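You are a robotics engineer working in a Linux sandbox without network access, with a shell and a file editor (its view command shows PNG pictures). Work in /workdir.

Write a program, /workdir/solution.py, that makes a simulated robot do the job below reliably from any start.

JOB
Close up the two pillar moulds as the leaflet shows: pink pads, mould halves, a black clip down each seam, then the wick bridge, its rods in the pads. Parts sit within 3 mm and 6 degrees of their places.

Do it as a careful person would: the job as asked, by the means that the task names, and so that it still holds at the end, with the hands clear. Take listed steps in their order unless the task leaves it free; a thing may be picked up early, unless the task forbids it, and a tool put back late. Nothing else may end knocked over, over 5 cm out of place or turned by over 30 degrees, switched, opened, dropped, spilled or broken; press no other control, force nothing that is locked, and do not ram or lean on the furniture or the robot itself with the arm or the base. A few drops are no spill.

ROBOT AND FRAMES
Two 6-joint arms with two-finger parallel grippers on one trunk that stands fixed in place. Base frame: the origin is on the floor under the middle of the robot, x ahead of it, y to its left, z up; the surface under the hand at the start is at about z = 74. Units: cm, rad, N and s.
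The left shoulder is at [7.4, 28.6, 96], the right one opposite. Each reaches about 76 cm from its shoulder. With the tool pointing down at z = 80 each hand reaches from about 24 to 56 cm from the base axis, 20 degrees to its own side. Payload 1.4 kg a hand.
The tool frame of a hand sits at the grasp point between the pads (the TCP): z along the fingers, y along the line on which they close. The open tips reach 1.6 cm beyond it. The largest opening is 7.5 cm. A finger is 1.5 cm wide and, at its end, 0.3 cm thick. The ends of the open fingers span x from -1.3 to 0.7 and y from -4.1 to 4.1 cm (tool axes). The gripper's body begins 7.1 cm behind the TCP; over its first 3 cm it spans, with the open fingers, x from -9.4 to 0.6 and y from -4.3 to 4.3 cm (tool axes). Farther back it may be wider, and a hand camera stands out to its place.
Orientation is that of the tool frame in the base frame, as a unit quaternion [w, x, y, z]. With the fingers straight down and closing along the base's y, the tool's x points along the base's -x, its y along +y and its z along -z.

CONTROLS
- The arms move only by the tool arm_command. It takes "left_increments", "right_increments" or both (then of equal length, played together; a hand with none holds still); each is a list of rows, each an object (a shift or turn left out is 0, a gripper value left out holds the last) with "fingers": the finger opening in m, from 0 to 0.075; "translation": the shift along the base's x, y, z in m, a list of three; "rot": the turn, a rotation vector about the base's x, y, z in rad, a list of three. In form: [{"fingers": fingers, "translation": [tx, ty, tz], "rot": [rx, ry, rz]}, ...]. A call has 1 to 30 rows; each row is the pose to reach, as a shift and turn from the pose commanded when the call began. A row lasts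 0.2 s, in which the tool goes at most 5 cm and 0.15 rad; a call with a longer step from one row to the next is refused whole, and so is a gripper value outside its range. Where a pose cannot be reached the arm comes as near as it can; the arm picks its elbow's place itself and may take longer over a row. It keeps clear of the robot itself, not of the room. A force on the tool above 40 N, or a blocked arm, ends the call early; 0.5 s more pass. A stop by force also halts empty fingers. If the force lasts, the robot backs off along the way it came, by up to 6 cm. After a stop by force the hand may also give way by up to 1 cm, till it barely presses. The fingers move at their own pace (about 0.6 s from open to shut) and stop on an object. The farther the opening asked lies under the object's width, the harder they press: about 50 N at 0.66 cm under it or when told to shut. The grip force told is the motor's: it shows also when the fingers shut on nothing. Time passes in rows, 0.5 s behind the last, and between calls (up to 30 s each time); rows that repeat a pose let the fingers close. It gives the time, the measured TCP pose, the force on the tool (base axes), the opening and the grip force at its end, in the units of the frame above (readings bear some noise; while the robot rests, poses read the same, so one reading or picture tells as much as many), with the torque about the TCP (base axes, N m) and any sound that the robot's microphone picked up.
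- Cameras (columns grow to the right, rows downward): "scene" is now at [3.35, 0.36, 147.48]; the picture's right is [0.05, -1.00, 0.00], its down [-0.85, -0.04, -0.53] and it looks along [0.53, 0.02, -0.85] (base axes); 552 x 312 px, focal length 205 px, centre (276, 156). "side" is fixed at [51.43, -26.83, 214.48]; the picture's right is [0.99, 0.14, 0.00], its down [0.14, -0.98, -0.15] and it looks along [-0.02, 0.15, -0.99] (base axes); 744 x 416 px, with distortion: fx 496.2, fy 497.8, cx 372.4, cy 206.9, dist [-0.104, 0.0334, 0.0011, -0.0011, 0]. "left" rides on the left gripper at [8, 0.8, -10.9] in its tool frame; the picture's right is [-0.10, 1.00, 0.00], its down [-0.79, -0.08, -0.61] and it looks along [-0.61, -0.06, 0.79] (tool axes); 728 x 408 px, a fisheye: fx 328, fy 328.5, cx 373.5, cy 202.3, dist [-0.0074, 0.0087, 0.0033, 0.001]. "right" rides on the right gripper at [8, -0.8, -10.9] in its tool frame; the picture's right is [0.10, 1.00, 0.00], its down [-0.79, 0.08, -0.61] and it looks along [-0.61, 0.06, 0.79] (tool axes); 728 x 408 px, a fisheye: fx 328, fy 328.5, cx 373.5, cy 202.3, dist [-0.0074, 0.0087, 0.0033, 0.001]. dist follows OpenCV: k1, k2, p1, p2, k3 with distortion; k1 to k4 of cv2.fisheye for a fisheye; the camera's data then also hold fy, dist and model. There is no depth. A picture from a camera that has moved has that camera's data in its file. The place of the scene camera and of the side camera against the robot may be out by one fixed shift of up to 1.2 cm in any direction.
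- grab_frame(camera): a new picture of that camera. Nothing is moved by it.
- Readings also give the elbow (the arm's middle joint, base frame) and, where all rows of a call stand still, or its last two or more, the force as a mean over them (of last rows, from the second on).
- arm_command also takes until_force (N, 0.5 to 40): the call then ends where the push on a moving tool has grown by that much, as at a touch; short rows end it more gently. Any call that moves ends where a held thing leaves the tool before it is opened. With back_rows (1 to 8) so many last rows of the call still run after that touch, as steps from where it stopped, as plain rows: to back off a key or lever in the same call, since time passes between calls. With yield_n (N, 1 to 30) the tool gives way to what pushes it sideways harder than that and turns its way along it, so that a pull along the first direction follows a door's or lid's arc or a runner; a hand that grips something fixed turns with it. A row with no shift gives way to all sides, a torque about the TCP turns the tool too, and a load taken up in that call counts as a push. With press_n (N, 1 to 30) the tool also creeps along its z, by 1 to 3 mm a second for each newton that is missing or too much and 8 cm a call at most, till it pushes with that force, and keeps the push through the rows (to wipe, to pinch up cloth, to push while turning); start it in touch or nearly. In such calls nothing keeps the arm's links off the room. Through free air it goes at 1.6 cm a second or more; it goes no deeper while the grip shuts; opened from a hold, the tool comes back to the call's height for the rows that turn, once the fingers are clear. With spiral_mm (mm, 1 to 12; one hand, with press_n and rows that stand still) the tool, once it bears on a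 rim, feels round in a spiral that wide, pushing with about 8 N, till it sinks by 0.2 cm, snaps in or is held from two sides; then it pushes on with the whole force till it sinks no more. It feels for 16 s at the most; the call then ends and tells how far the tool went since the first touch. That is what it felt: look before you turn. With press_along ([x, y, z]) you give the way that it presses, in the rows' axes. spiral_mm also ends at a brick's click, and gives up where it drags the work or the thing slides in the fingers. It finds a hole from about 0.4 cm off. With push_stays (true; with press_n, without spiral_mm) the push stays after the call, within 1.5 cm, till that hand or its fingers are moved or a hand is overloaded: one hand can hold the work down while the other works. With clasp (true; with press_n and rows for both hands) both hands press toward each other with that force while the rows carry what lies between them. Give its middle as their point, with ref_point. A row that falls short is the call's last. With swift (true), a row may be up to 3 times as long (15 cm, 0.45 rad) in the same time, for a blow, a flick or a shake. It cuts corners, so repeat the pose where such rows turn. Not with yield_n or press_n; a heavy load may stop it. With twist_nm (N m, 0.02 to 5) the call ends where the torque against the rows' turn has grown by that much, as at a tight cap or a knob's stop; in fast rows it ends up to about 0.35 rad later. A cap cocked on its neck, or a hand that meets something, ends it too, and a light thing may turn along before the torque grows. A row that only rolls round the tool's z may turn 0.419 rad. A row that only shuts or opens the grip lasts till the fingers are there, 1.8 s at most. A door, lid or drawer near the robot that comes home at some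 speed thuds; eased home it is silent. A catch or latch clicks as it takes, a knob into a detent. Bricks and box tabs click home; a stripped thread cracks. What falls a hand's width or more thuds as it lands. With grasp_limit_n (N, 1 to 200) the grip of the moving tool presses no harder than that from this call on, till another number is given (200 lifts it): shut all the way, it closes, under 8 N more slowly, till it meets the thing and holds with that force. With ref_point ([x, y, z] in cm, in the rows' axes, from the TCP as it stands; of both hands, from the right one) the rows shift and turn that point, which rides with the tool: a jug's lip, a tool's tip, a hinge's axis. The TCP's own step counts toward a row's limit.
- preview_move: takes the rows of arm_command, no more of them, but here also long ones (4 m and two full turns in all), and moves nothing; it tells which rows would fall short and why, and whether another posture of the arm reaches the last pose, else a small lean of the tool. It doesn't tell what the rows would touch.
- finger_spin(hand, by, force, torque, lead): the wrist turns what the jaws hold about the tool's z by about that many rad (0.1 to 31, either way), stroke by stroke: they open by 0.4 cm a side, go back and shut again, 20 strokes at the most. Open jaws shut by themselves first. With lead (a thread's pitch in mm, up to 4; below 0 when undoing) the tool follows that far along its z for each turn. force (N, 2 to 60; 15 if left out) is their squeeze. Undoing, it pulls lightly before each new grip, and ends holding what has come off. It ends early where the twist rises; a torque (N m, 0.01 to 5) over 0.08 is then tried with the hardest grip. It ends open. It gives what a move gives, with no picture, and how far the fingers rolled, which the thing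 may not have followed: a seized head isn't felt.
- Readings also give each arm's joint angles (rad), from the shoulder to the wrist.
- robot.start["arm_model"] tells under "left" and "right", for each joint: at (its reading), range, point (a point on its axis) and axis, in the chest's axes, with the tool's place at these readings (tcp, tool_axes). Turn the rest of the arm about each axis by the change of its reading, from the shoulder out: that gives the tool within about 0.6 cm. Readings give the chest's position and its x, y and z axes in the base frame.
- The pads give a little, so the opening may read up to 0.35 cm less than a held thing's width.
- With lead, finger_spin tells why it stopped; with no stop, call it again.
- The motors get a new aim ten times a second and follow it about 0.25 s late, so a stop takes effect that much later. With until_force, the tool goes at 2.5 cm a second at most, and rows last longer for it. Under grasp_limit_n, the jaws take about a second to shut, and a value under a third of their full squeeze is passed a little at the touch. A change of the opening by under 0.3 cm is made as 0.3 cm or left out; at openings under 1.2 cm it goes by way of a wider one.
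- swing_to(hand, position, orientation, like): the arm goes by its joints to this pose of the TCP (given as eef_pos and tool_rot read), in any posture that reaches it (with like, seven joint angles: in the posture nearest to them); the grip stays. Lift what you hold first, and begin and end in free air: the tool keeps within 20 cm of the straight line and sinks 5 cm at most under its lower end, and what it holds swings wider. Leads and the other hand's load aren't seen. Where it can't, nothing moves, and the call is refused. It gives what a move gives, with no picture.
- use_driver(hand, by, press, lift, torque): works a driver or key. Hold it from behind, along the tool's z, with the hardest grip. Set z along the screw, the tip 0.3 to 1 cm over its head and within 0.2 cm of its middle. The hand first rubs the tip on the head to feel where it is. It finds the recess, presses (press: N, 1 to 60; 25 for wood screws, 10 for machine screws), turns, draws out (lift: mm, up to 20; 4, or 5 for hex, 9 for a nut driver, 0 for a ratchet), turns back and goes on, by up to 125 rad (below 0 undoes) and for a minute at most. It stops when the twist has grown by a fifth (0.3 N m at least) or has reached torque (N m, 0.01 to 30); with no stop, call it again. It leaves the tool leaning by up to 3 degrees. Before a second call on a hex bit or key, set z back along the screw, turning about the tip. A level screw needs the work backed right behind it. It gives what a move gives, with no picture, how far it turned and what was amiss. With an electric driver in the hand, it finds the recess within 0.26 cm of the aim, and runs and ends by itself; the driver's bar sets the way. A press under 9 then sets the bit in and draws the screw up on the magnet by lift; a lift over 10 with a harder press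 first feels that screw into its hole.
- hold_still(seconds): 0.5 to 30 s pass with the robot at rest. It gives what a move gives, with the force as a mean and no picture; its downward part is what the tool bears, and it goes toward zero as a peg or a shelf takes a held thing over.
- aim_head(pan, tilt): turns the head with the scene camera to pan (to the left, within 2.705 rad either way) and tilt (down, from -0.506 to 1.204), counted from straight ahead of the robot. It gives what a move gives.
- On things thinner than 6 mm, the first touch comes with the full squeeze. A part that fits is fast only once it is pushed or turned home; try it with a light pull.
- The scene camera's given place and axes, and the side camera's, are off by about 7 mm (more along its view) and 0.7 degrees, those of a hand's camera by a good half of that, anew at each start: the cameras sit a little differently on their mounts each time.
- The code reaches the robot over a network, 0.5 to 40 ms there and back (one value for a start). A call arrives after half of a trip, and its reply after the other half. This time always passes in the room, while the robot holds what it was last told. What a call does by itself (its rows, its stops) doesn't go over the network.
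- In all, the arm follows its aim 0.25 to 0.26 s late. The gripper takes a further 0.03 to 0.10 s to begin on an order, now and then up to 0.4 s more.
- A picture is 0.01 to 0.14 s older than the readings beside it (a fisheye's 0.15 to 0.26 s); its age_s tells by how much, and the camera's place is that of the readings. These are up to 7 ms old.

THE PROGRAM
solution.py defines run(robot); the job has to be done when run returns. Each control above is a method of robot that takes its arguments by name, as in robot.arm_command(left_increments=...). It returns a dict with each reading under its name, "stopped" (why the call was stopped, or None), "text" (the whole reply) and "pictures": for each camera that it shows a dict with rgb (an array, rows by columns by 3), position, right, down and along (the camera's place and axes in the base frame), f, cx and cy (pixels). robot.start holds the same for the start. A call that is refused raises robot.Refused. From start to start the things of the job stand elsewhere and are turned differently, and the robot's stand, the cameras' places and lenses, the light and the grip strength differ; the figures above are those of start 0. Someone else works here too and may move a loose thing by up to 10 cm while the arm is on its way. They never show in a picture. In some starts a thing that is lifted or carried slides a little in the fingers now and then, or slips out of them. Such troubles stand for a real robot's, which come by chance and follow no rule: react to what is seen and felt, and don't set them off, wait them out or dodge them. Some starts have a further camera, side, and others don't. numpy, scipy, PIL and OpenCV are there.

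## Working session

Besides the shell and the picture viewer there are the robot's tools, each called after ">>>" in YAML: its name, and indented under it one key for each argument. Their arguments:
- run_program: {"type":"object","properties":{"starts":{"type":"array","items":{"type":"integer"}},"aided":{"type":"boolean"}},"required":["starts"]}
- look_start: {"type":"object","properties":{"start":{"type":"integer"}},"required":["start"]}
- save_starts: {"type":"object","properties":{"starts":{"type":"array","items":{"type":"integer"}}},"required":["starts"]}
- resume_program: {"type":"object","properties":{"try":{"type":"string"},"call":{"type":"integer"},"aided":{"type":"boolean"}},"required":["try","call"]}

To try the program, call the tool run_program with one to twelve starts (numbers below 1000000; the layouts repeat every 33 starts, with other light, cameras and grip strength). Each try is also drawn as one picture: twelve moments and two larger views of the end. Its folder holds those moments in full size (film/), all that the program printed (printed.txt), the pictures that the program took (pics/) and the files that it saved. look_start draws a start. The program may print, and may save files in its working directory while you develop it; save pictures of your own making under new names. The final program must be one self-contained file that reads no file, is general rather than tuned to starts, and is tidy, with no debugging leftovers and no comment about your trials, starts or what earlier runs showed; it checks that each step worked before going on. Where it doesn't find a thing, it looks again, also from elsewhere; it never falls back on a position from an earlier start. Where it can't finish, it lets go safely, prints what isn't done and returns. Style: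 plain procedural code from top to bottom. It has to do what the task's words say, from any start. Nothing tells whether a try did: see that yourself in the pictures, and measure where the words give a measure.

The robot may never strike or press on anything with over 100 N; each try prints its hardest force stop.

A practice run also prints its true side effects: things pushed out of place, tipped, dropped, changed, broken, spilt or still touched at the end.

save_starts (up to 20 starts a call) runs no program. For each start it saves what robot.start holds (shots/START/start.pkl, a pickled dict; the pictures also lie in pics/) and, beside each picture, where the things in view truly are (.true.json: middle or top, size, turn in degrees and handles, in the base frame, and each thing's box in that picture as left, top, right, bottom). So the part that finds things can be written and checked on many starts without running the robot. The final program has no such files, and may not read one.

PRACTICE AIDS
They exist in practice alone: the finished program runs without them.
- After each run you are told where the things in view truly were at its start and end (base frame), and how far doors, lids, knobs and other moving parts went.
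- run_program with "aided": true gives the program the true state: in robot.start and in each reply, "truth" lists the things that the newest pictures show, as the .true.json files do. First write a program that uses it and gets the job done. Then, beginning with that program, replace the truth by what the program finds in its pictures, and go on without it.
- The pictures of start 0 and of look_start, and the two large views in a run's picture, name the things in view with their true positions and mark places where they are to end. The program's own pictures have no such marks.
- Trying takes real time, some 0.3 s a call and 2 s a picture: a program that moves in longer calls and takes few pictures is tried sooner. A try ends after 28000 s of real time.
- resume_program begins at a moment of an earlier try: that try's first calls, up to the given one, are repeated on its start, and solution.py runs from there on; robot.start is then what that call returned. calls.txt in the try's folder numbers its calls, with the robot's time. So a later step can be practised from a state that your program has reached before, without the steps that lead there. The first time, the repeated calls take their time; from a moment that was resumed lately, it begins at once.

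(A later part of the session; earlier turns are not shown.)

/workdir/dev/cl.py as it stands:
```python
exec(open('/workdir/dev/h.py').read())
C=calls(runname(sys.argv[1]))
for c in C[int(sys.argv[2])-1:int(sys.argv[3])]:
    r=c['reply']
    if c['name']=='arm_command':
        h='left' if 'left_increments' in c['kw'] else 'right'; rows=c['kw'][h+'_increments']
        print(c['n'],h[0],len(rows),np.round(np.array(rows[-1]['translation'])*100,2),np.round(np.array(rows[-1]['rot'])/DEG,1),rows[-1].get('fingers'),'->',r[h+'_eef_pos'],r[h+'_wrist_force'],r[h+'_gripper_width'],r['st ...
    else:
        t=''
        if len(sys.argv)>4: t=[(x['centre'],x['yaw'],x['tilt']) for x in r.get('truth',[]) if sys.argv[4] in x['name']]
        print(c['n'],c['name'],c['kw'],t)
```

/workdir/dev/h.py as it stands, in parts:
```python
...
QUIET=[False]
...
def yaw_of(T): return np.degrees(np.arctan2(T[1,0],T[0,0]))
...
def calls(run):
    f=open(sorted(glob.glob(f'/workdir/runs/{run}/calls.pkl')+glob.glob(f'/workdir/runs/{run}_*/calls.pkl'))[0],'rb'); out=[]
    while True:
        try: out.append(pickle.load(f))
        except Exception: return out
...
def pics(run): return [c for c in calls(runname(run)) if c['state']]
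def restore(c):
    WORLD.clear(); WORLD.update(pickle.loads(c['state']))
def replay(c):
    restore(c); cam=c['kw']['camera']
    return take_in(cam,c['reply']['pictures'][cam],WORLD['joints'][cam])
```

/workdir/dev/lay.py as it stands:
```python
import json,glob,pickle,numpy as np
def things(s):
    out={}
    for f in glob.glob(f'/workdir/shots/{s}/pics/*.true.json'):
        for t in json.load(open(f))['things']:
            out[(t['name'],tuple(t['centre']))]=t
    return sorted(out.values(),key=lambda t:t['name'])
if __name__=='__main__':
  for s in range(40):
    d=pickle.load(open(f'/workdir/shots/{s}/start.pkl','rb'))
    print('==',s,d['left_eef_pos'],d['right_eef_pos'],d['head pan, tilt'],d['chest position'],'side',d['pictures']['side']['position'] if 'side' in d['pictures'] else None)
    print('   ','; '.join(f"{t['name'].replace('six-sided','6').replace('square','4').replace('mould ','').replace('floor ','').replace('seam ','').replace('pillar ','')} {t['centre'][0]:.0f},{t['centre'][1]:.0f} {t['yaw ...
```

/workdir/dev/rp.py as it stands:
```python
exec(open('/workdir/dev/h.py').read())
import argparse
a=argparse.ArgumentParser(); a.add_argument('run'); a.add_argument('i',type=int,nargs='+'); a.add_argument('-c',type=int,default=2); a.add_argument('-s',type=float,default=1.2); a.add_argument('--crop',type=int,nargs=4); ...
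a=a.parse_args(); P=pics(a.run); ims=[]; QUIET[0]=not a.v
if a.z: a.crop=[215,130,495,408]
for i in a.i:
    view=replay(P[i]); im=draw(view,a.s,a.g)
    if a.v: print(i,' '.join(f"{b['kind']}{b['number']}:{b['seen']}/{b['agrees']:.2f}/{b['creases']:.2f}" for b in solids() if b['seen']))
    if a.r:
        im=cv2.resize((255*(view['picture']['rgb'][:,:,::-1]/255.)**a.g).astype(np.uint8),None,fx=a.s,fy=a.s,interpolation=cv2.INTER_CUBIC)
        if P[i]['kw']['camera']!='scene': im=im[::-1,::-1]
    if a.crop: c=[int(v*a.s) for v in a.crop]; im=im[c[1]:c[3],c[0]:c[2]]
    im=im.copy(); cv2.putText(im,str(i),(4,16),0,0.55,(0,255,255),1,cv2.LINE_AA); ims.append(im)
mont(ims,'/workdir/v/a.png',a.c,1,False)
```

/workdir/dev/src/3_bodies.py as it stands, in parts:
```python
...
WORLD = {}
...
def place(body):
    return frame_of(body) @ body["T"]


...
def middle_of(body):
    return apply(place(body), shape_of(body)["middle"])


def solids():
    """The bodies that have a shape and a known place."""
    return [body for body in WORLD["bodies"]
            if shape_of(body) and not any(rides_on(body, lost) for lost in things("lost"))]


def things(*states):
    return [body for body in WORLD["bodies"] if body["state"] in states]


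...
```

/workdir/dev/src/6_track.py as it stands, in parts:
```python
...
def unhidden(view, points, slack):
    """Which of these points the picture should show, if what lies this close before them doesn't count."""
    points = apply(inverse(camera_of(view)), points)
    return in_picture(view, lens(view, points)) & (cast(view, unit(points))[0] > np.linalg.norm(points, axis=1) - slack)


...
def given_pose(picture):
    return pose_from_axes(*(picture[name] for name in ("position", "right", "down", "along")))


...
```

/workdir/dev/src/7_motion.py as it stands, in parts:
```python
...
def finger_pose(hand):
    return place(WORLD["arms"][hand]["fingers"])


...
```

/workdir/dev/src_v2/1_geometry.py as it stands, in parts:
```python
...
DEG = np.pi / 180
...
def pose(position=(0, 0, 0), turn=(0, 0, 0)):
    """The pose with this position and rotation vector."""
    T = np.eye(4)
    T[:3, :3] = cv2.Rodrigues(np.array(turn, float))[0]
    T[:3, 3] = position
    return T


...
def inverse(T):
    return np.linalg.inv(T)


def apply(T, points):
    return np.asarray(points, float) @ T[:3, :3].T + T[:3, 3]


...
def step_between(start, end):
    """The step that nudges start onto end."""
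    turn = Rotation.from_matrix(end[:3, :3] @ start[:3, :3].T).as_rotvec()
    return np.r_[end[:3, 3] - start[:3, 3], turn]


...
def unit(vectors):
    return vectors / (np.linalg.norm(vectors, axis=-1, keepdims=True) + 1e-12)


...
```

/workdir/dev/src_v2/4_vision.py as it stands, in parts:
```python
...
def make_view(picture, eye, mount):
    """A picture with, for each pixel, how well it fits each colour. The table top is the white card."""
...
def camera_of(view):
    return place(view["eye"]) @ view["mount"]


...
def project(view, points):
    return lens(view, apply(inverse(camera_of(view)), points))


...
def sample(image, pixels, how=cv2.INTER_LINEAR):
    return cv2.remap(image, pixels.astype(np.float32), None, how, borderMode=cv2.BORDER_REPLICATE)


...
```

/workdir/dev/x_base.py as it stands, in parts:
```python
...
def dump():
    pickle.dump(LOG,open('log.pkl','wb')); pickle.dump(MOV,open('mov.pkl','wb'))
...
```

```bash
cd /workdir; export OMP_NUM_THREADS=1; python dev/cl.py 011:10 184 193 "seam" | cut -c1-250; python dev/rp.py 011:10 74 75 76 77 -c 2 -s 1.0;  python - <<'E'
exec(open('/workdir/dev/h.py').read())
QUIET[0]=True
P=pics('011:10')
for i in (75,77):
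    replay(P[i]); T=finger_pose(P[i]['kw']['camera']); print(T.round(2), WORLD['joints'])
    print([ (b['kind'],b['number'],middle_of(b)) for b in solids() if 'clip' in b['kind']])
E
```

```text
184 grab_frame {'camera': 'right'} [([41.9, -33.4, 76.2], 80.0, 0), ([28.7, -10.2, 76.2], 150.0, 0), ([63.1, -24.5, 76.2], 35.0, 0), ([27.0, -19.3, 76.2], -165.0, 0)]
185 r 21 [-28.72 -50.92  12.91] [  -0.1   15.5 -104.3] None -> [22.31, -46.56, 101.33] [0.6, -0.8, 1.0] 1.4 None
186 l 14 [ 20.58 -30.69 -12.22] [-21.5 -16.2  39.1] 0.075 -> [42.81, 15.79, 89.51] [0.4, 1.3, 0.8] 7.5 None
187 grab_frame {'camera': 'left'} [([41.9, -33.4, 76.2], 80.0, 0), ([28.7, -10.2, 76.2], 150.0, 0), ([63.1, -24.5, 76.2], 35.0, 0), ([27.0, -19.3, 76.2], -165.0, 0)]
188 l 13 [ 6.2   3.3  -4.51] [-10.1  27.7 -54.3] 0.0394 -> [50.74, 19.06, 86.02] [-12.8, 2.5, 2.4] 3.89 None
189 grab_frame {'camera': 'left'} [([41.9, -33.4, 76.2], 80.0, 0), ([28.7, -10.2, 76.2], 150.0, 0), ([63.1, -24.5, 76.2], 35.0, 0), ([27.0, -19.3, 76.2], -165.0, 0)]
190 l 11 [-1.8   0.12 -5.26] [ 3.2  4.3 -1.6] None -> [49.65, 18.96, 85.51] [-6.3, 5.5, 18.0] 3.87 None
191 grab_frame {'camera': 'left'} [([41.9, -33.4, 76.2], 80.0, 0), ([28.7, -10.2, 76.2], 150.0, 0), ([63.1, -24.5, 76.2], 35.0, 0), ([27.0, -19.3, 76.2], -165.0, 0)]
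192 l 10 [-0.71  0.16 -5.22] [ 6.2  1.5 -1.6] None -> [50.89, 18.67, 85.9] [-12.8, 1.8, 1.3] 3.9 stopped in row 10 (left hand): the arm was blocked (hand on something outside); the commanded pose is now the measured one
193 l 12 [-7.98 -3.61  2.5 ] [  6.3 -24.   54. ] 0.075 -> [42.76, 15.48, 86.89] [-0.2, 0.9, 0.0] 7.5 None
[[ 0.02 -0.94  0.34 42.98]
 [-1.    0.01  0.08 16.25]
 [-0.08 -0.34 -0.94 88.77]
 [ 0.    0.    0.    1.  ]] {'left': array([0.34, 0.16, 0.  , 2.06, 0.55, 1.74, 1.86]), 'right': array([-0.79, -0.24,  0.  ,  1.9 ,  1.2 ,  1.57, -0.01]), 'scene': array([0., 1.])}
[('unread clip', 17, array([ 41.59, -33.85,  76.2 ])), ('clip', 18, array([ 26.75, -19.59,  76.18])), ('unread clip', 19, array([48.6, 19. , 76.2])), ('clip', 20, array([ 28.46, -10.4 ,  76.18]))]
[[-0.75 -0.63 -0.19 49.64]
 [-0.58  0.77 -0.28 19.12]
 [ 0.32 -0.1  -0.94 86.02]
 [ 0.    0.    0.    1.  ]] {'left': array([0.08, 1.09, 0.  , 0.75, 1.43, 1.26, 0.7 ]), 'right': array([-0.79, -0.25,  0.  ,  1.9 ,  1.2 ,  1.57, -0.  ]), 'scene': array([0., 1.])}
[('unread clip', 17, array([ 41.6 , -33.86,  76.2 ])), ('clip', 18, array([ 26.74, -19.62,  76.18])), ('unread clip', 19, array([48.56, 19.  , 76.2 ])), ('clip', 20, array([ 28.45, -10.43,  76.18]))]
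```

View /workdir/v/a.png

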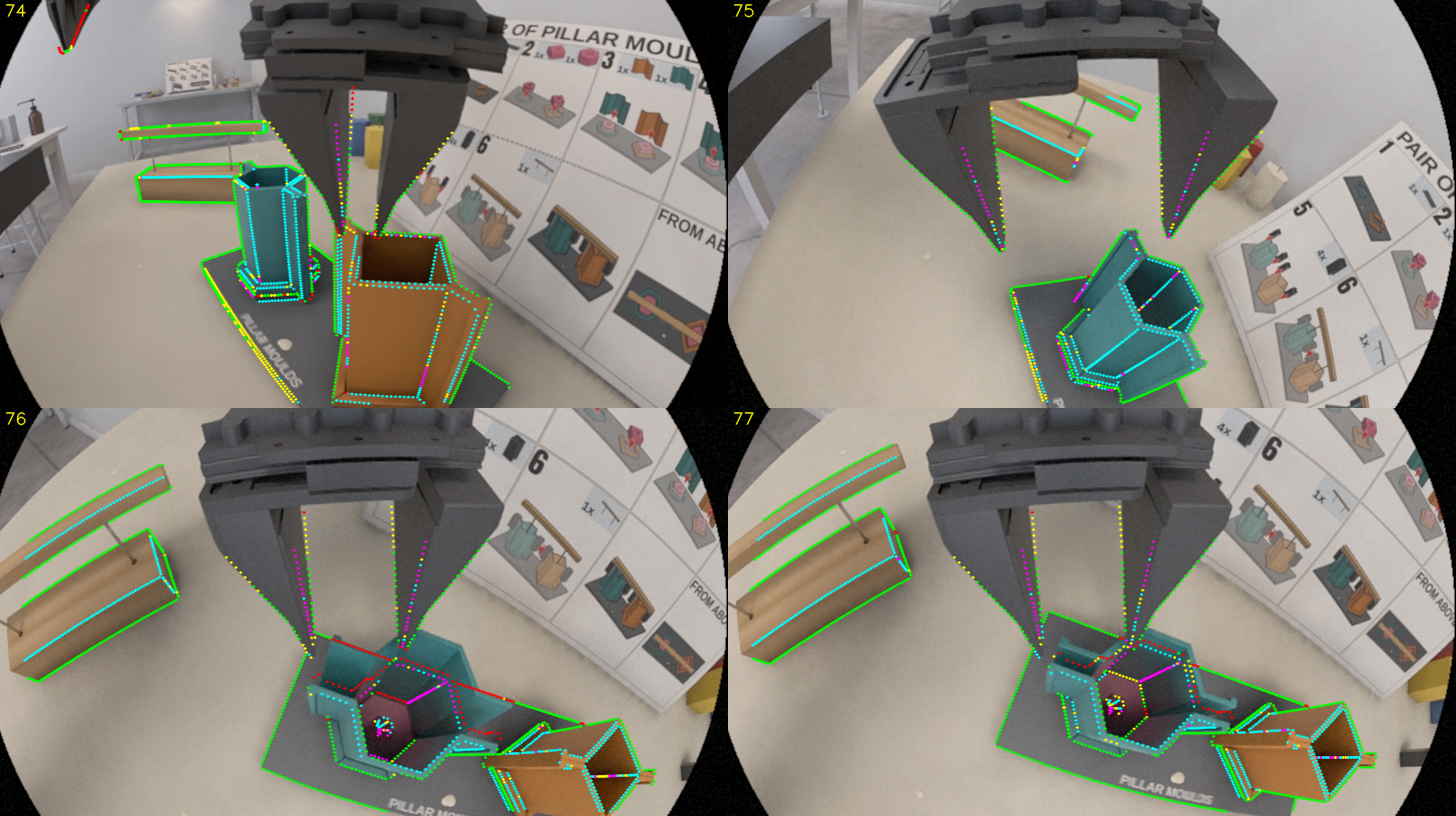

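```bash
cd /workdir; export OMP_NUM_THREADS=1; grep "search" runs/011_start10/trace.txt | sed 's/  */ /g' | awk '$0 ~ /clip/' | head -20; echo; grep -v "REPLY None\|stripe" runs/011_start11/trace.txt | awk '/JOB wick/{f=1} f' | grep -v "nearby.* 0.0 .* 0.0 " | sed 's/  */ /g' | cut -c1-160 | head -50;  python dev/rp.py 011:25 116 117 120 122 123 124 125 126 -c 4 -s 1.5 -z
```

```text
[4 p0 t7] search unread clip 0.68 [ 28.6 -10.1 74. ]
[4 p0 t7] search unread clip 0.63 [50.3 17.3 74. ]
[4 p0 t7] search unread clip 0.59 [ 27. -19. 74.]
[4 p0 t7] search unread clip 0.59 [ 41.6 -33. 74. ]
[209 p85 t336] search unread clip 0.38 [52.6 9.3 74. ]
[212 p86 t340] search unread clip 0.6 [ 62.8 -25. 74. ]

[416 p166 t681] JOB wick bridge
[416 p166 t681] plan bridge stored left tilt 20 extra 0.4 cost 5.07 direct inf pick 0.0 seat 1.13 [38. 19.]
[421 p168 t693] miss [-0. 0. 2.6] [-4.6 0. -2.3] [0.1 0.9 0.3]
[423 p169 t696] miss [-0. 0. 2.6] [-0.7 0.4 -0.1] [-0.1 -0.2 0.4]
[425 p170 t699] miss [-0. 0. 0.] [0.5 0.1 0.3] [-0.1 0.1 -0.1]
[426 p170 t701] closed 1.51
[428 p171 t703] nearby base 9 loose 67 0.24 69 0.0 [0.11 0.04]
[428 p171 t703] JOB wick bridge
[428 p171 t703] plan bridge held left tilt 0 extra 0.0 cost 4.48 direct inf pick 0.0 seat 1.13 [38. 19.]
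[432 p173 t712] miss [0. 0. 0.7] [0.8 1.9 1.4] [0.5 0.1 0.4]
[432 p173 t712] JOB wick bridge
[432 p173 t712] plan bridge held right tilt 32 extra 0.3 cost 2.41 direct 2.41 pick 0.0 seat 1.13 None
[437 p175 t720] miss [-0. -0. 2.6] [ 2.1 1.1 -4.4] [-0.4 -0.2 -0.3]
[439 p176 t723] miss [-0. -0. 0.] [0.1 0.5 2.1] [-0.2 -0.1 -0.3]
[440 p176 t724] closed 1.51
[447 p177 t737] JOB wick bridge
[447 p177 t737] plan bridge held right tilt 0 extra 0.0 cost 0.79 direct 0.79 pick 0.0 seat 0.79 None
[450 p178 t745] nearby base 9 loose 153 0.0 140 0.23 [4.68 0.02]
[452 p179 t748] nearby base 9 loose 163 0.01 183 0.05 [0.99 0.2 ]
[452 p179 t748] miss [-0. 0. 9.8] [ 2. 2.2 -7.3] [ 1. -0.1 0.2]
[454 p180 t751] nearby base 9 loose 123 0.01 141 0.13 [3.2 0.06]
[454 p180 t751] forget base 9
[454 p180 t751] search base 0.18 [ 13.2 -65.5 74. ]
[454 p180 t751] SETBACK something has been moved
[454 p180 t751] JOB wick bridge
[457 p181 t756] search base 0.48 [ 5. 67.3 74. ]
[459 p182 t758] search base 0 [ 2.9 66.9 74. ]
[461 p183 t760] search base 0 [ 2.9 66.9 74. ]
[463 p184 t766] search base 0 [ 2.9 66.9 74. ]
[465 p185 t770] search base 0.17 [ 5.5 -9.7 74. ]
[469 p186 t782] search base 0 [-3.5 -6.6 74. ]
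[472 p186 t794] resync 2.8332994051802136 0.0678344414243175
[473 p187 t794] slid bridge 0.36 0.53 85 [-5.9 1.4 5.9 -0.6 -2.7 0.5]
[473 p187 t794] search base 0 [-3.5 -6.6 74. ]
[475 p188 t799] search base 0.54 [17.9 4.7 74. ]
[475 p188 t799] plan bridge held right tilt 0 extra 0.0 cost 1.73 direct 1.73 pick 0.0 seat 0.84 None
[476 p188 t803] resync 2.9636427844493447 0.06510712004080375
[477 p189 t803] nearby base 9 loose 94 0.0 104 0.05 [2.38 0.41]
[479 p190 t806] miss [0. 0. 9.8] [ 3.7 -1.8 -3.8] [-1.1 0.5 -2.7]
[481 p191 t810] forget base 9
[481 p191 t810] search base 0.09 [34.6 43.1 74. ]
[481 p191 t810] SETBACK something has been moved
[481 p191 t810] JOB wick bridge
[483 p192 t816] slid bridge 0.28 0.39 143 [-1.2 -1.9 0.5 0.9 -0.2 -0.2]
[483 p192 t816] search base 0 [28.8 43.8 74. ]
[485 p193 t820] search base 0.2 [ 5. -9.7 74. ]
[489 p194 t832] search base 0 [ 5. -9.7 74. ]
[493 p195 t844] slid bridge 0.24 0.41 80 [-8.2 5.4 4.5 -2.3 -3. 0. ]
[493 p195 t844] search base 0 [ 5. -9.7 74. ]
[495 p196 t849] search base 0.61 [ 39.8 -17.3 74. ]
```

View /workdir/v/a.png

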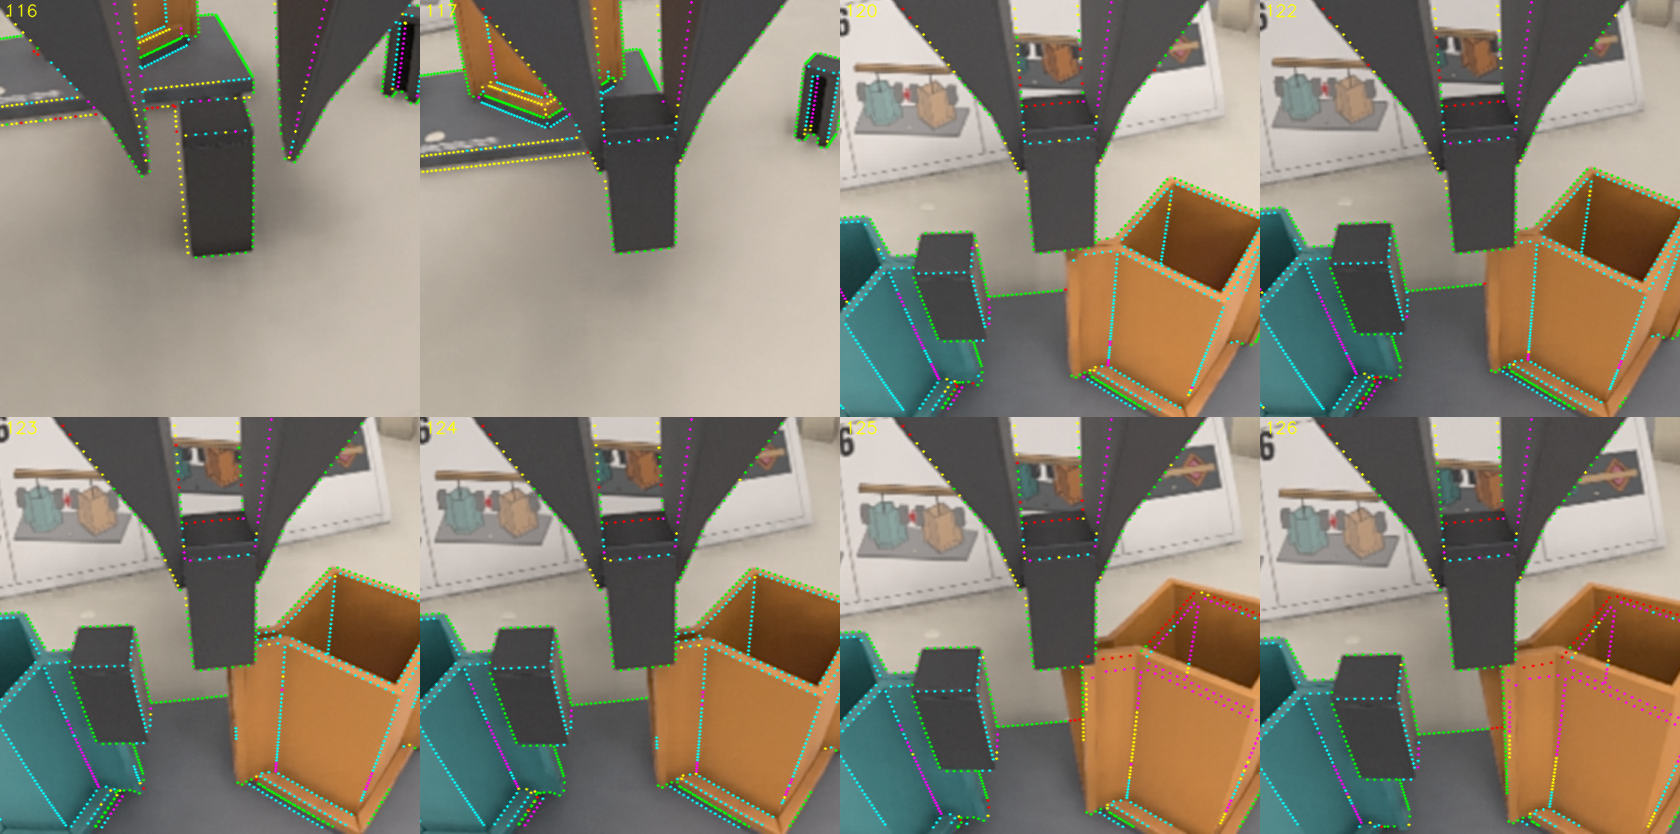

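```bash
cd /workdir; export OMP_NUM_THREADS=1; grep "stripe 17" runs/011_start25/trace.txt | head; python dev/cl.py 011:11 439 452 "base" | cut -c1-200; python dev/rp.py 011:11 171 174 176 177 178 179 181 -c 2 -s 1.0 -v | cut -c1-260
```

```text
[52 p21 t83] stripe 17 3 21 0.27
[323 p129 t508] stripe 17 0 10 -0.09
[323 p129 t508] stripe 17 3 7 1.31
439 grab_frame {'camera': 'right'} [([37.3, -3.3, 75.2], -82.0, 0)]
440 r 3 [0. 0. 0.] [0. 0. 0.] 0.0 -> [36.95, 13.21, 85.77] [-0.1, 0.5, 1.4] 1.51 None
441 l 3 [-0.11  0.   -0.01] [ 0.1 -0.1  0.2] None -> [39.3, 27.6, 85.19] [2.2, -0.7, 0.0] 1.51 None
442 l 3 [0. 0. 0.] [0. 0. 0.] 0.0368 -> [39.23, 27.61, 85.09] [1.1, 0.6, 0.1] 3.71 None
443 l 7 [-0.03  0.04  3.5 ] [0. 0. 0.] None -> [38.95, 27.63, 88.31] [-0.3, 0.0, -0.8] 3.71 None
444 l 22 [-17.2   18.93  12.65] [  0.6   4.5 145.3] None -> [22.2, 46.52, 101.18] [0.4, 0.4, 0.5] 3.71 None
445 l 1 [0. 0. 0.] [0. 0. 0.] None -> [22.2, 46.52, 101.18] [0.1, -0.4, 0.2] 3.71 None
446 r 8 [0. 0. 4.] [0. 0. 0.] None -> [36.85, 12.97, 88.81] [-0.1, -0.3, -1.1] 1.51 None
447 grab_frame {'camera': 'right'} [([37.3, -3.3, 75.2], -82.0, 0)]
448 r 22 [ 10.76 -65.19  10.01] [  0.8   1.  -70.9] None -> [47.77, -51.97, 98.83] [-2.1, 1.4, -1.5] 1.51 None
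449 r 13 [-35.98 -20.18  -0.83] [ -0.5  -1.5 -47.5] None -> [11.84, -72.09, 98.13] [0.4, -3.0, -0.4] 1.51 None
450 grab_frame {'camera': 'right'} [([37.3, -3.3, 75.2], -82.0, 0)]
451 r 9 [-0.66 -0.78 -2.02] [-1.7  1.1  1.4] None -> [11.04, -72.87, 96.81] [0.8, -0.3, -0.1] 1.51 None
452 grab_frame {'camera': 'right'} [([37.3, -3.3, 75.2], -82.0, 0)]
nearby base 9 loose 67 0.24 69 0.0 [0.11 0.04]
171 fingers4:87/0.74/0.20 fingers7:89/0.77/0.11 base9:67/0.24/0.00 block10:136/0.97/0.80 half613:1/0.00/0.00 half414:17/0.00/0.00 half416:26/0.00/0.00 clip17:20/0.01/0.00 clip18:19/0.00/0.00 clip19:11/0.00/0.00 bridge21:101/0.94/0.53
174 fingers4:87/0.74/0.20 fingers7:83/0.83/0.29 block10:115/0.97/0.75 bridge21:105/0.91/0.60
176 fingers4:87/0.74/0.20 fingers7:96/0.76/0.22 block10:83/0.94/0.69 bridge21:71/0.91/0.73
177 fingers4:87/0.74/0.20 fingers7:96/0.76/0.22 block10:75/0.98/0.88 bridge21:74/0.95/0.26
nearby base 9 loose 153 0.0 140 0.23 [4.68 0.02]
178 fingers4:87/0.74/0.20 fingers7:96/0.76/0.22 base9:153/0.00/0.00 half613:11/0.00/0.00 half414:2/0.00/0.00 half615:10/0.21/0.00 half416:43/0.00/0.00 clip17:17/0.64/0.00 clip18:19/0.47/0.00 clip19:28/0.13/0.28 bridge21:80/0.97/0.21
nearby base 9 loose 163 0.01 183 0.05 [0.99 0.2 ]
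179 fingers4:87/0.74/0.20 fingers7:96/0.76/0.22 base9:163/0.01/0.01 half613:16/0.00/0.00 half615:13/0.15/0.00 half416:39/0.00/0.00 clip19:18/0.02/0.09 bridge21:79/0.98/0.15
search base 0.48 [ 5.  67.3 74. ]
181 fingers4:87/0.74/0.20 fingers7:96/0.76/0.22 block10:95/0.99/0.87 bridge21:79/0.97/0.23
```

View /workdir/v/a.png

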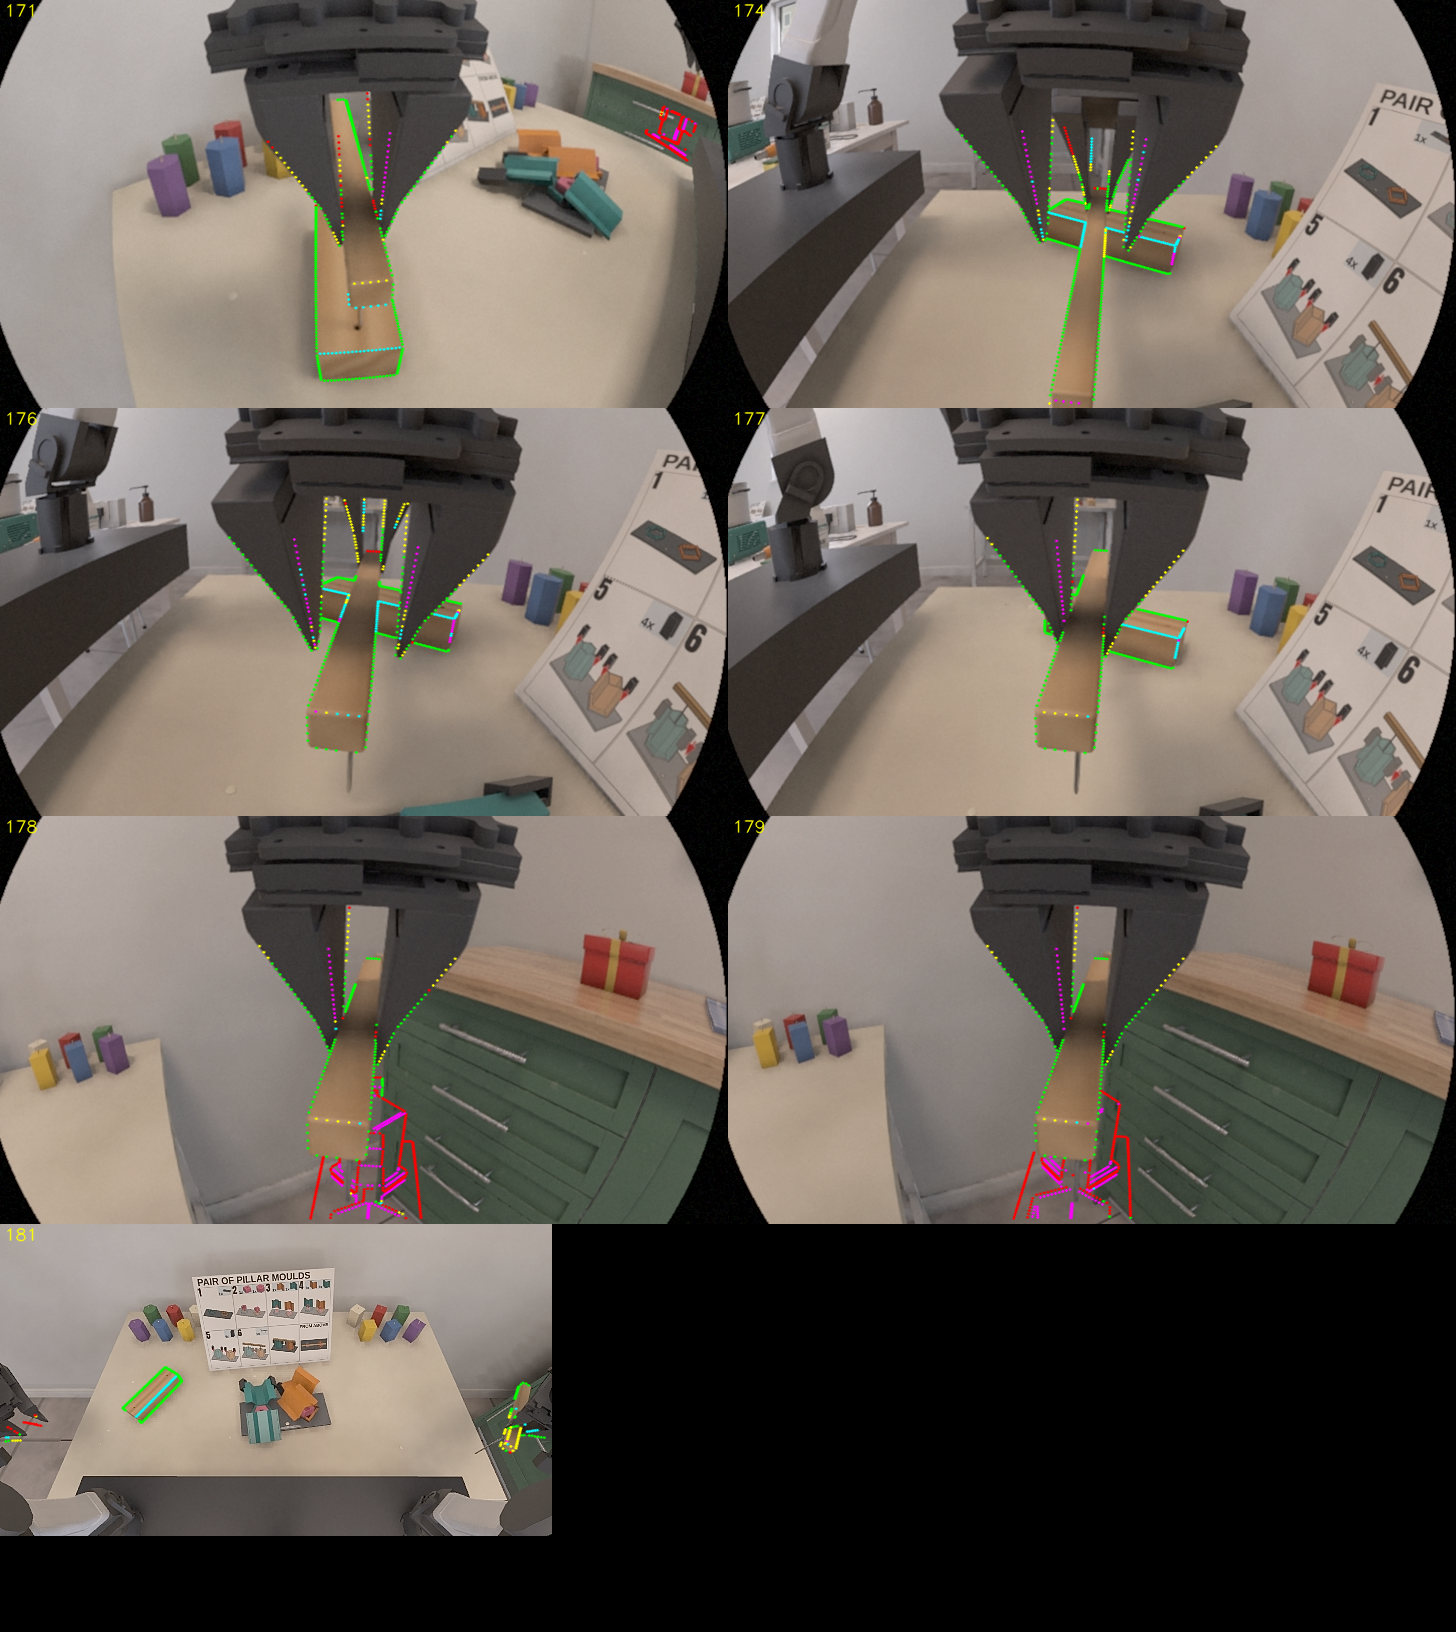

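```bash
cd /workdir; export OMP_NUM_THREADS=1; grep "SETBACK\|forget\|seated\|search base\|slid\|resync\|plan" runs/011_start11/trace.txt | sed 's/  */ /g' | cut -c1-150 | awk '{n=substr($1,2)+0; if(n>170&&n<416)print}' | grep -v "held .* tilt 0"
```

```text
[197 p78 t316] seated clip [ 1.8 -0. 0.1 0. -0.2 -0.2] 2 0.53
[197 p78 t316] plan clip loose right tilt 4 extra 0.0 cost 1.02 direct 1.02 pick 0.0 seat 1.02 None
[223 p89 t356] seated clip [ 0. 0. -0. 0. -0. 0.] 21 0.48
[223 p89 t356] plan clip loose right tilt 0 extra 0.0 cost 2.84 direct 5.3 pick 0.0 seat 1.06 [ 26. -14.]
[241 p96 t387] plan clip loose left tilt 8 extra 0.0 cost 1.04 direct 1.04 pick 0.0 seat 1.03 None
[278 p112 t442] seated clip [-0.1 0.1 -0.8 -0.3 -1.4 -0.6] 48 0.9
[281 p113 t450] forget unread clip 17
[281 p113 t450] SETBACK something has been moved
[286 p115 t459] forget unread clip 17
[286 p115 t459] SETBACK something has been moved
[291 p117 t467] forget unread clip 17
[291 p117 t467] SETBACK something has been moved
[297 p119 t480] forget unread clip 17
[297 p119 t480] SETBACK something has been moved
[303 p121 t493] forget unread clip 17
[303 p121 t493] SETBACK something has been moved
[308 p123 t502] forget unread clip 17
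[308 p123 t502] plan unread clip loose left tilt -24 extra 0.0 cost 5.06 direct inf pick 1.87 seat 1.02 [26. 16.]
[311 p123 t515] resync 3.6896390737132094 0.09814360962257468
[317 p126 t524] SETBACK stopped in row 5 (left hand): the force on the tool passed its limit at 43 N (the readings are from after the stop); the comma
[319 p126 t532] resync 1.9077324104081457 0.0903079014551251
[321 p127 t536] plan unread clip loose left tilt -28 extra 0.0 cost 4.85 direct inf pick 1.7 seat 0.98 [26. 16.]
[324 p127 t548] resync 2.9473880359889444 0.07472945007888329
[327 p129 t552] forget base 9
[327 p129 t552] search base 0.19 [32.9 -6.2 74. ]
[329 p130 t555] forget unread clip 17
[329 p130 t555] search base 0 [32.9 -6.2 74. ]
[329 p130 t555] SETBACK something has been moved
[331 p130 t564] resync 3.0124984246951825 0.07379527364004126
[333 p131 t565] search base 0.63 [ 16.7 -76.2 74. ]
[334 p131 t568] resync 9.724268774668555 0.261174021186636
[335 p132 t568] plan unread clip loose right tilt -28 extra 0.0 cost 2.94 direct 1002.97 pick 0.06 seat 0.91 [ 26. -38.]
[355 p140 t597] plan unread clip loose right tilt 0 extra 0.0 cost 2.4 direct 1000.91 pick 0.0 seat 0.91 [ 26. -44.]
[357 p141 t601] forget base 9
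[357 p141 t601] search base 0.18 [33.6 -8.1 74. ]
[357 p141 t601] SETBACK something has been moved
[360 p142 t605] search base 0.65 [ 16.2 -76. 74. ]
[360 p142 t605] plan clip loose right tilt 0 extra 0.0 cost 4.11 direct 8.57 pick 0.0 seat 2.5 [ 26. -47.]
[362 p143 t608] forget base 9
[362 p143 t608] search base 0.48 [ 32.7 -10.9 74. ]
[364 p144 t611] search base 0 [ 32.8 -10.9 74. ]
[366 p145 t614] search base 0.08 [104.9 3.7 74. ]
[369 p146 t618] search base 0 [106.8 3.6 74. ]
[372 p147 t621] search base 0.65 [ 17.1 -76.1 74. ]
[381 p150 t635] plan clip loose right tilt 36 extra 0.0 cost 2.5 direct 2.5 pick 0.0 seat 2.5 None
```

```bash
cd /workdir; export OMP_NUM_THREADS=1
cp -r dev/src dev/src_v3
cat > dev/t_stat.py <<'E'
exec(open('/workdir/dev/h.py').read())
import os
lag=[];clipw=[]
for d in sorted(glob.glob('/workdir/runs/01[01]_start*')):
    r=os.path.basename(d); C=calls(r); last=None
    for c in C:
        if not c['state']: continue
        restore(c); cam=c['kw']['camera']
        if cam!='scene':
            a=WORLD['arms'][cam]; s=step_between(a['eye']['reading'],a['command']); lag.append(np.r_[s[:3],np.linalg.norm(s[3:])/DEG,a['force']])
    print(r,len(C),flush=True)
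pickle.dump(np.array(lag),open('/workdir/dev/lag.pkl','wb'))
E
time python dev/t_stat.py > /dev/null; python - <<'E'
import pickle,numpy as np
np.set_printoptions(suppress=True,precision=2,linewidth=200)
L=pickle.load(open('/workdir/dev/lag.pkl','rb'))
print(len(L)); 
for n,v in (('xy',np.hypot(L[:,0],L[:,1])),('z',L[:,2]),('ang',L[:,3]),('Fz',L[:,6]),('Fxy',np.hypot(L[:,4],L[:,5]))): print(n,np.percentile(v,[0.5,2,5,25,50,75,95,98,99.5]))
E
grep -h "closed" runs/01[01]*/trace.txt | awk '{print $NF}' | awk '$1>1.7 && $1<2.1' | sort | uniq -c
```

```text
3568
xy [0.01 0.02 0.04 0.09 0.14 0.21 0.4  0.78 2.34]
z [-3.81 -1.   -0.57 -0.3  -0.16  0.11  0.58  0.71  0.93]
ang [0.06 0.14 0.2  0.36 0.48 0.64 1.07 2.99 7.66]
Fz [-2.8  -2.   -1.6  -0.4   0.3   0.9   2.6   5.17 18.45]
Fxy [ 0.1   0.14  0.28  0.64  1.17  2.4   6.39  9.   11.48]
      4 1.81
     12 1.82
     31 1.83
     29 1.84
     24 1.85
      1 1.89
      3 1.91
      3 1.92
      8 1.93
      6 1.94
      4 1.95
      1 1.96
real	0m6.157s
user	0m2.526s
sys	0m2.805s
```

```bash
cd /workdir; export OMP_NUM_THREADS=1; cat > dev/t_slot.py <<'E'
exec(open('/workdir/dev/h.py').read())
import os
out=[]
ys,zs=np.linspace(-1.3,1.3,27),np.linspace(4.4,0,23)
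probes=np.array([[-0.97,y,z] for z in zs for y in ys])
for d in sorted(glob.glob('/workdir/runs/01[01]_start*'))[int(sys.argv[1])::2]:
    r=os.path.basename(d); P=[c for c in calls(r) if c['state']]
    for i,(c,nx) in enumerate(zip(P,P[1:])):
        cam=c['kw']['camera']
        if cam=='scene' or 'truth' not in c['reply']: continue
        restore(c); was={b['number']:(b['state'],b.get('opening')) for b in WORLD['bodies']}
        restore(nx); eye=WORLD['eyes'][cam]; pic=c['reply']['pictures'][cam]; eye['reading']=given_pose(pic)@inverse(eye['mount'])
        for b in WORLD['bodies']:
            if b['kind']=='fingers': b['opening']=was[b['number']][1]
        cl=[b for b in things('loose') if 'clip' in b['kind'] and was[b['number']][0]=='loose' and b['seen']>=15 and b['agrees']>0.4]
        if not cl: continue
        view=make_view(pic,eye,eye['mount'])
        tr=[t for t in c['reply']['truth'] if t['name']=='seam clip' and t['tilt']<3]
        for b in cl:
            if not tr: continue
            t=min(tr,key=lambda t:np.linalg.norm(middle_of(b)-t['centre']))
            if np.linalg.norm(middle_of(b)-t['centre'])>2: continue
            dy=(t['yaw']-yaw_of(place(b)))%360; true=int(round(dy/90))%4; err=(dy+45)%90-45
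            for side in range(4):
                T=place(b)@pose(turn=Z*side*np.pi/2); pts=apply(T,probes)
                e=apply(inverse(T),camera_of(view)[:3,3])-[-0.97,0,2.2]
                if e[0]>-0.05*np.linalg.norm(e): continue
                px=project(view,pts).reshape(23,27,2)
                vis=unhidden(view,pts,0.15).reshape(23,27)
                if vis.mean()<0.2: continue
                down=unit(px[0,13]-px[-1,13]); w=abs((px[11,20]-px[11,6])@[down[1],-down[0]])
                out.append(dict(run=r,pic=i,n=b['number'],side=side,true=true,err=err,agrees=b['agrees'],seen=b['seen'],e=e,w=w,h=np.linalg.norm(px[0,13]-px[-1,13]),vis=vis,light=np.log(sample(view['linear'],px).sum(2)+0.003)/2))
pickle.dump(out,open(f'/workdir/dev/slot{sys.argv[1]}.pkl','wb')); print(len(out))
E
time (python dev/t_slot.py 0 & python dev/t_slot.py 1; wait)
cat > dev/t_slot2.py <<'E'
import pickle,numpy as np,cv2
np.set_printoptions(suppress=True,precision=2,linewidth=200)
D=pickle.load(open('/workdir/dev/slot0.pkl','rb'))+pickle.load(open('/workdir/dev/slot1.pkl','rb'))
for d in D:
    rows=d['vis'][3:16,6:21].all(1); d['rows']=rows.sum()
    L=d['light'][3:16][rows]
    d['az']=abs(np.degrees(np.arctan2(d['e'][1],-d['e'][0]))); d['el']=np.degrees(np.arctan2(d['e'][2],np.hypot(*d['e'][:2])))
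    d['old']=np.median(L[:,[6,20]].min(1)-L[:,[12,14]].min(1)) if len(L) else np.nan
    d['prof']=np.median(L,0) if len(L) else None
    d['y']=d['side']==d['true']
D=[d for d in D if d['rows']>=7 and d['w']>7 and d['h']>14]
if __name__=='__main__':
  for lo,hi in ((7,10),(10,14),(14,20),(20,100)):
    for y in (0,1):
        v=[d['old'] for d in D if lo<=d['w']<hi and d['y']==y and d['agrees']>.65 and d['seen']>25]; print(lo,hi,y,len(v),np.percentile(v,[0,1,5,25,50,75,95,99,100]))
  bad=sorted([d for d in D if not d['y'] and d['agrees']>.65 and d['seen']>25],key=lambda d:-d['old'])[:14]+sorted([d for d in D if d['y'] and d['agrees']>.65 and d['seen']>25],key=lambda d:d['old'])[:14]+[d for d in D if d['y']][::45][:14]
  ims=[]
  for d in bad:
    im=cv2.resize(np.clip((d['light']-np.median(d['light'][:,6:21]))*180+110,0,255).astype(np.uint8),(108,184),interpolation=cv2.INTER_CUBIC); im=cv2.cvtColor(im,cv2.COLOR_GRAY2BGR)
    im=np.r_[im,np.zeros((44,108,3),np.uint8)]
    for k,t in enumerate((f"{d['run'][1:3]}:{d['run'][9:]} p{d['pic']}",f"w{d['w']:.0f} a{d['az']:.0f} e{d['el']:.0f}",f"{d['old']:.2f} e{d['err']:.0f}")): cv2.putText(im,t,(1,196+13*k),0,.4,(0,255,255))
    ims.append(im)
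  cv2.imwrite('/workdir/v/a.png',np.vstack([np.hstack(ims[i:i+14]) for i in range(0,len(ims)-13,14)]))
E
python dev/t_slot2.py
```

```text
2764
2751
7 10 0 770 [-0.91 -0.18 -0.06 -0.02 -0.01  0.01  0.05  0.11  0.23]
7 10 1 193 [-1.96 -1.85  0.87  1.53  1.66  1.8   1.91  1.98  2.07]
10 14 0 754 [-0.28 -0.17 -0.06 -0.03 -0.01  0.    0.03  0.05  0.08]
10 14 1 308 [-1.8  -1.52  1.43  1.61  1.72  1.79  1.88  1.95  1.96]
14 20 0 514 [-0.14 -0.08 -0.05 -0.03 -0.01 -0.    0.01  0.03  0.05]
14 20 1 144 [0.88 1.01 1.1  1.38 1.61 1.73 1.88 1.91 1.94]
20 100 0 316 [-0.06 -0.03 -0.03 -0.01 -0.    0.01  0.02  0.04  0.16]
20 100 1 155 [-0.35 -0.07  0.14  0.79  0.97  1.2   1.49  1.63  1.89]
real	0m27.642s
user	0m51.174s
sys	0m1.904s
```

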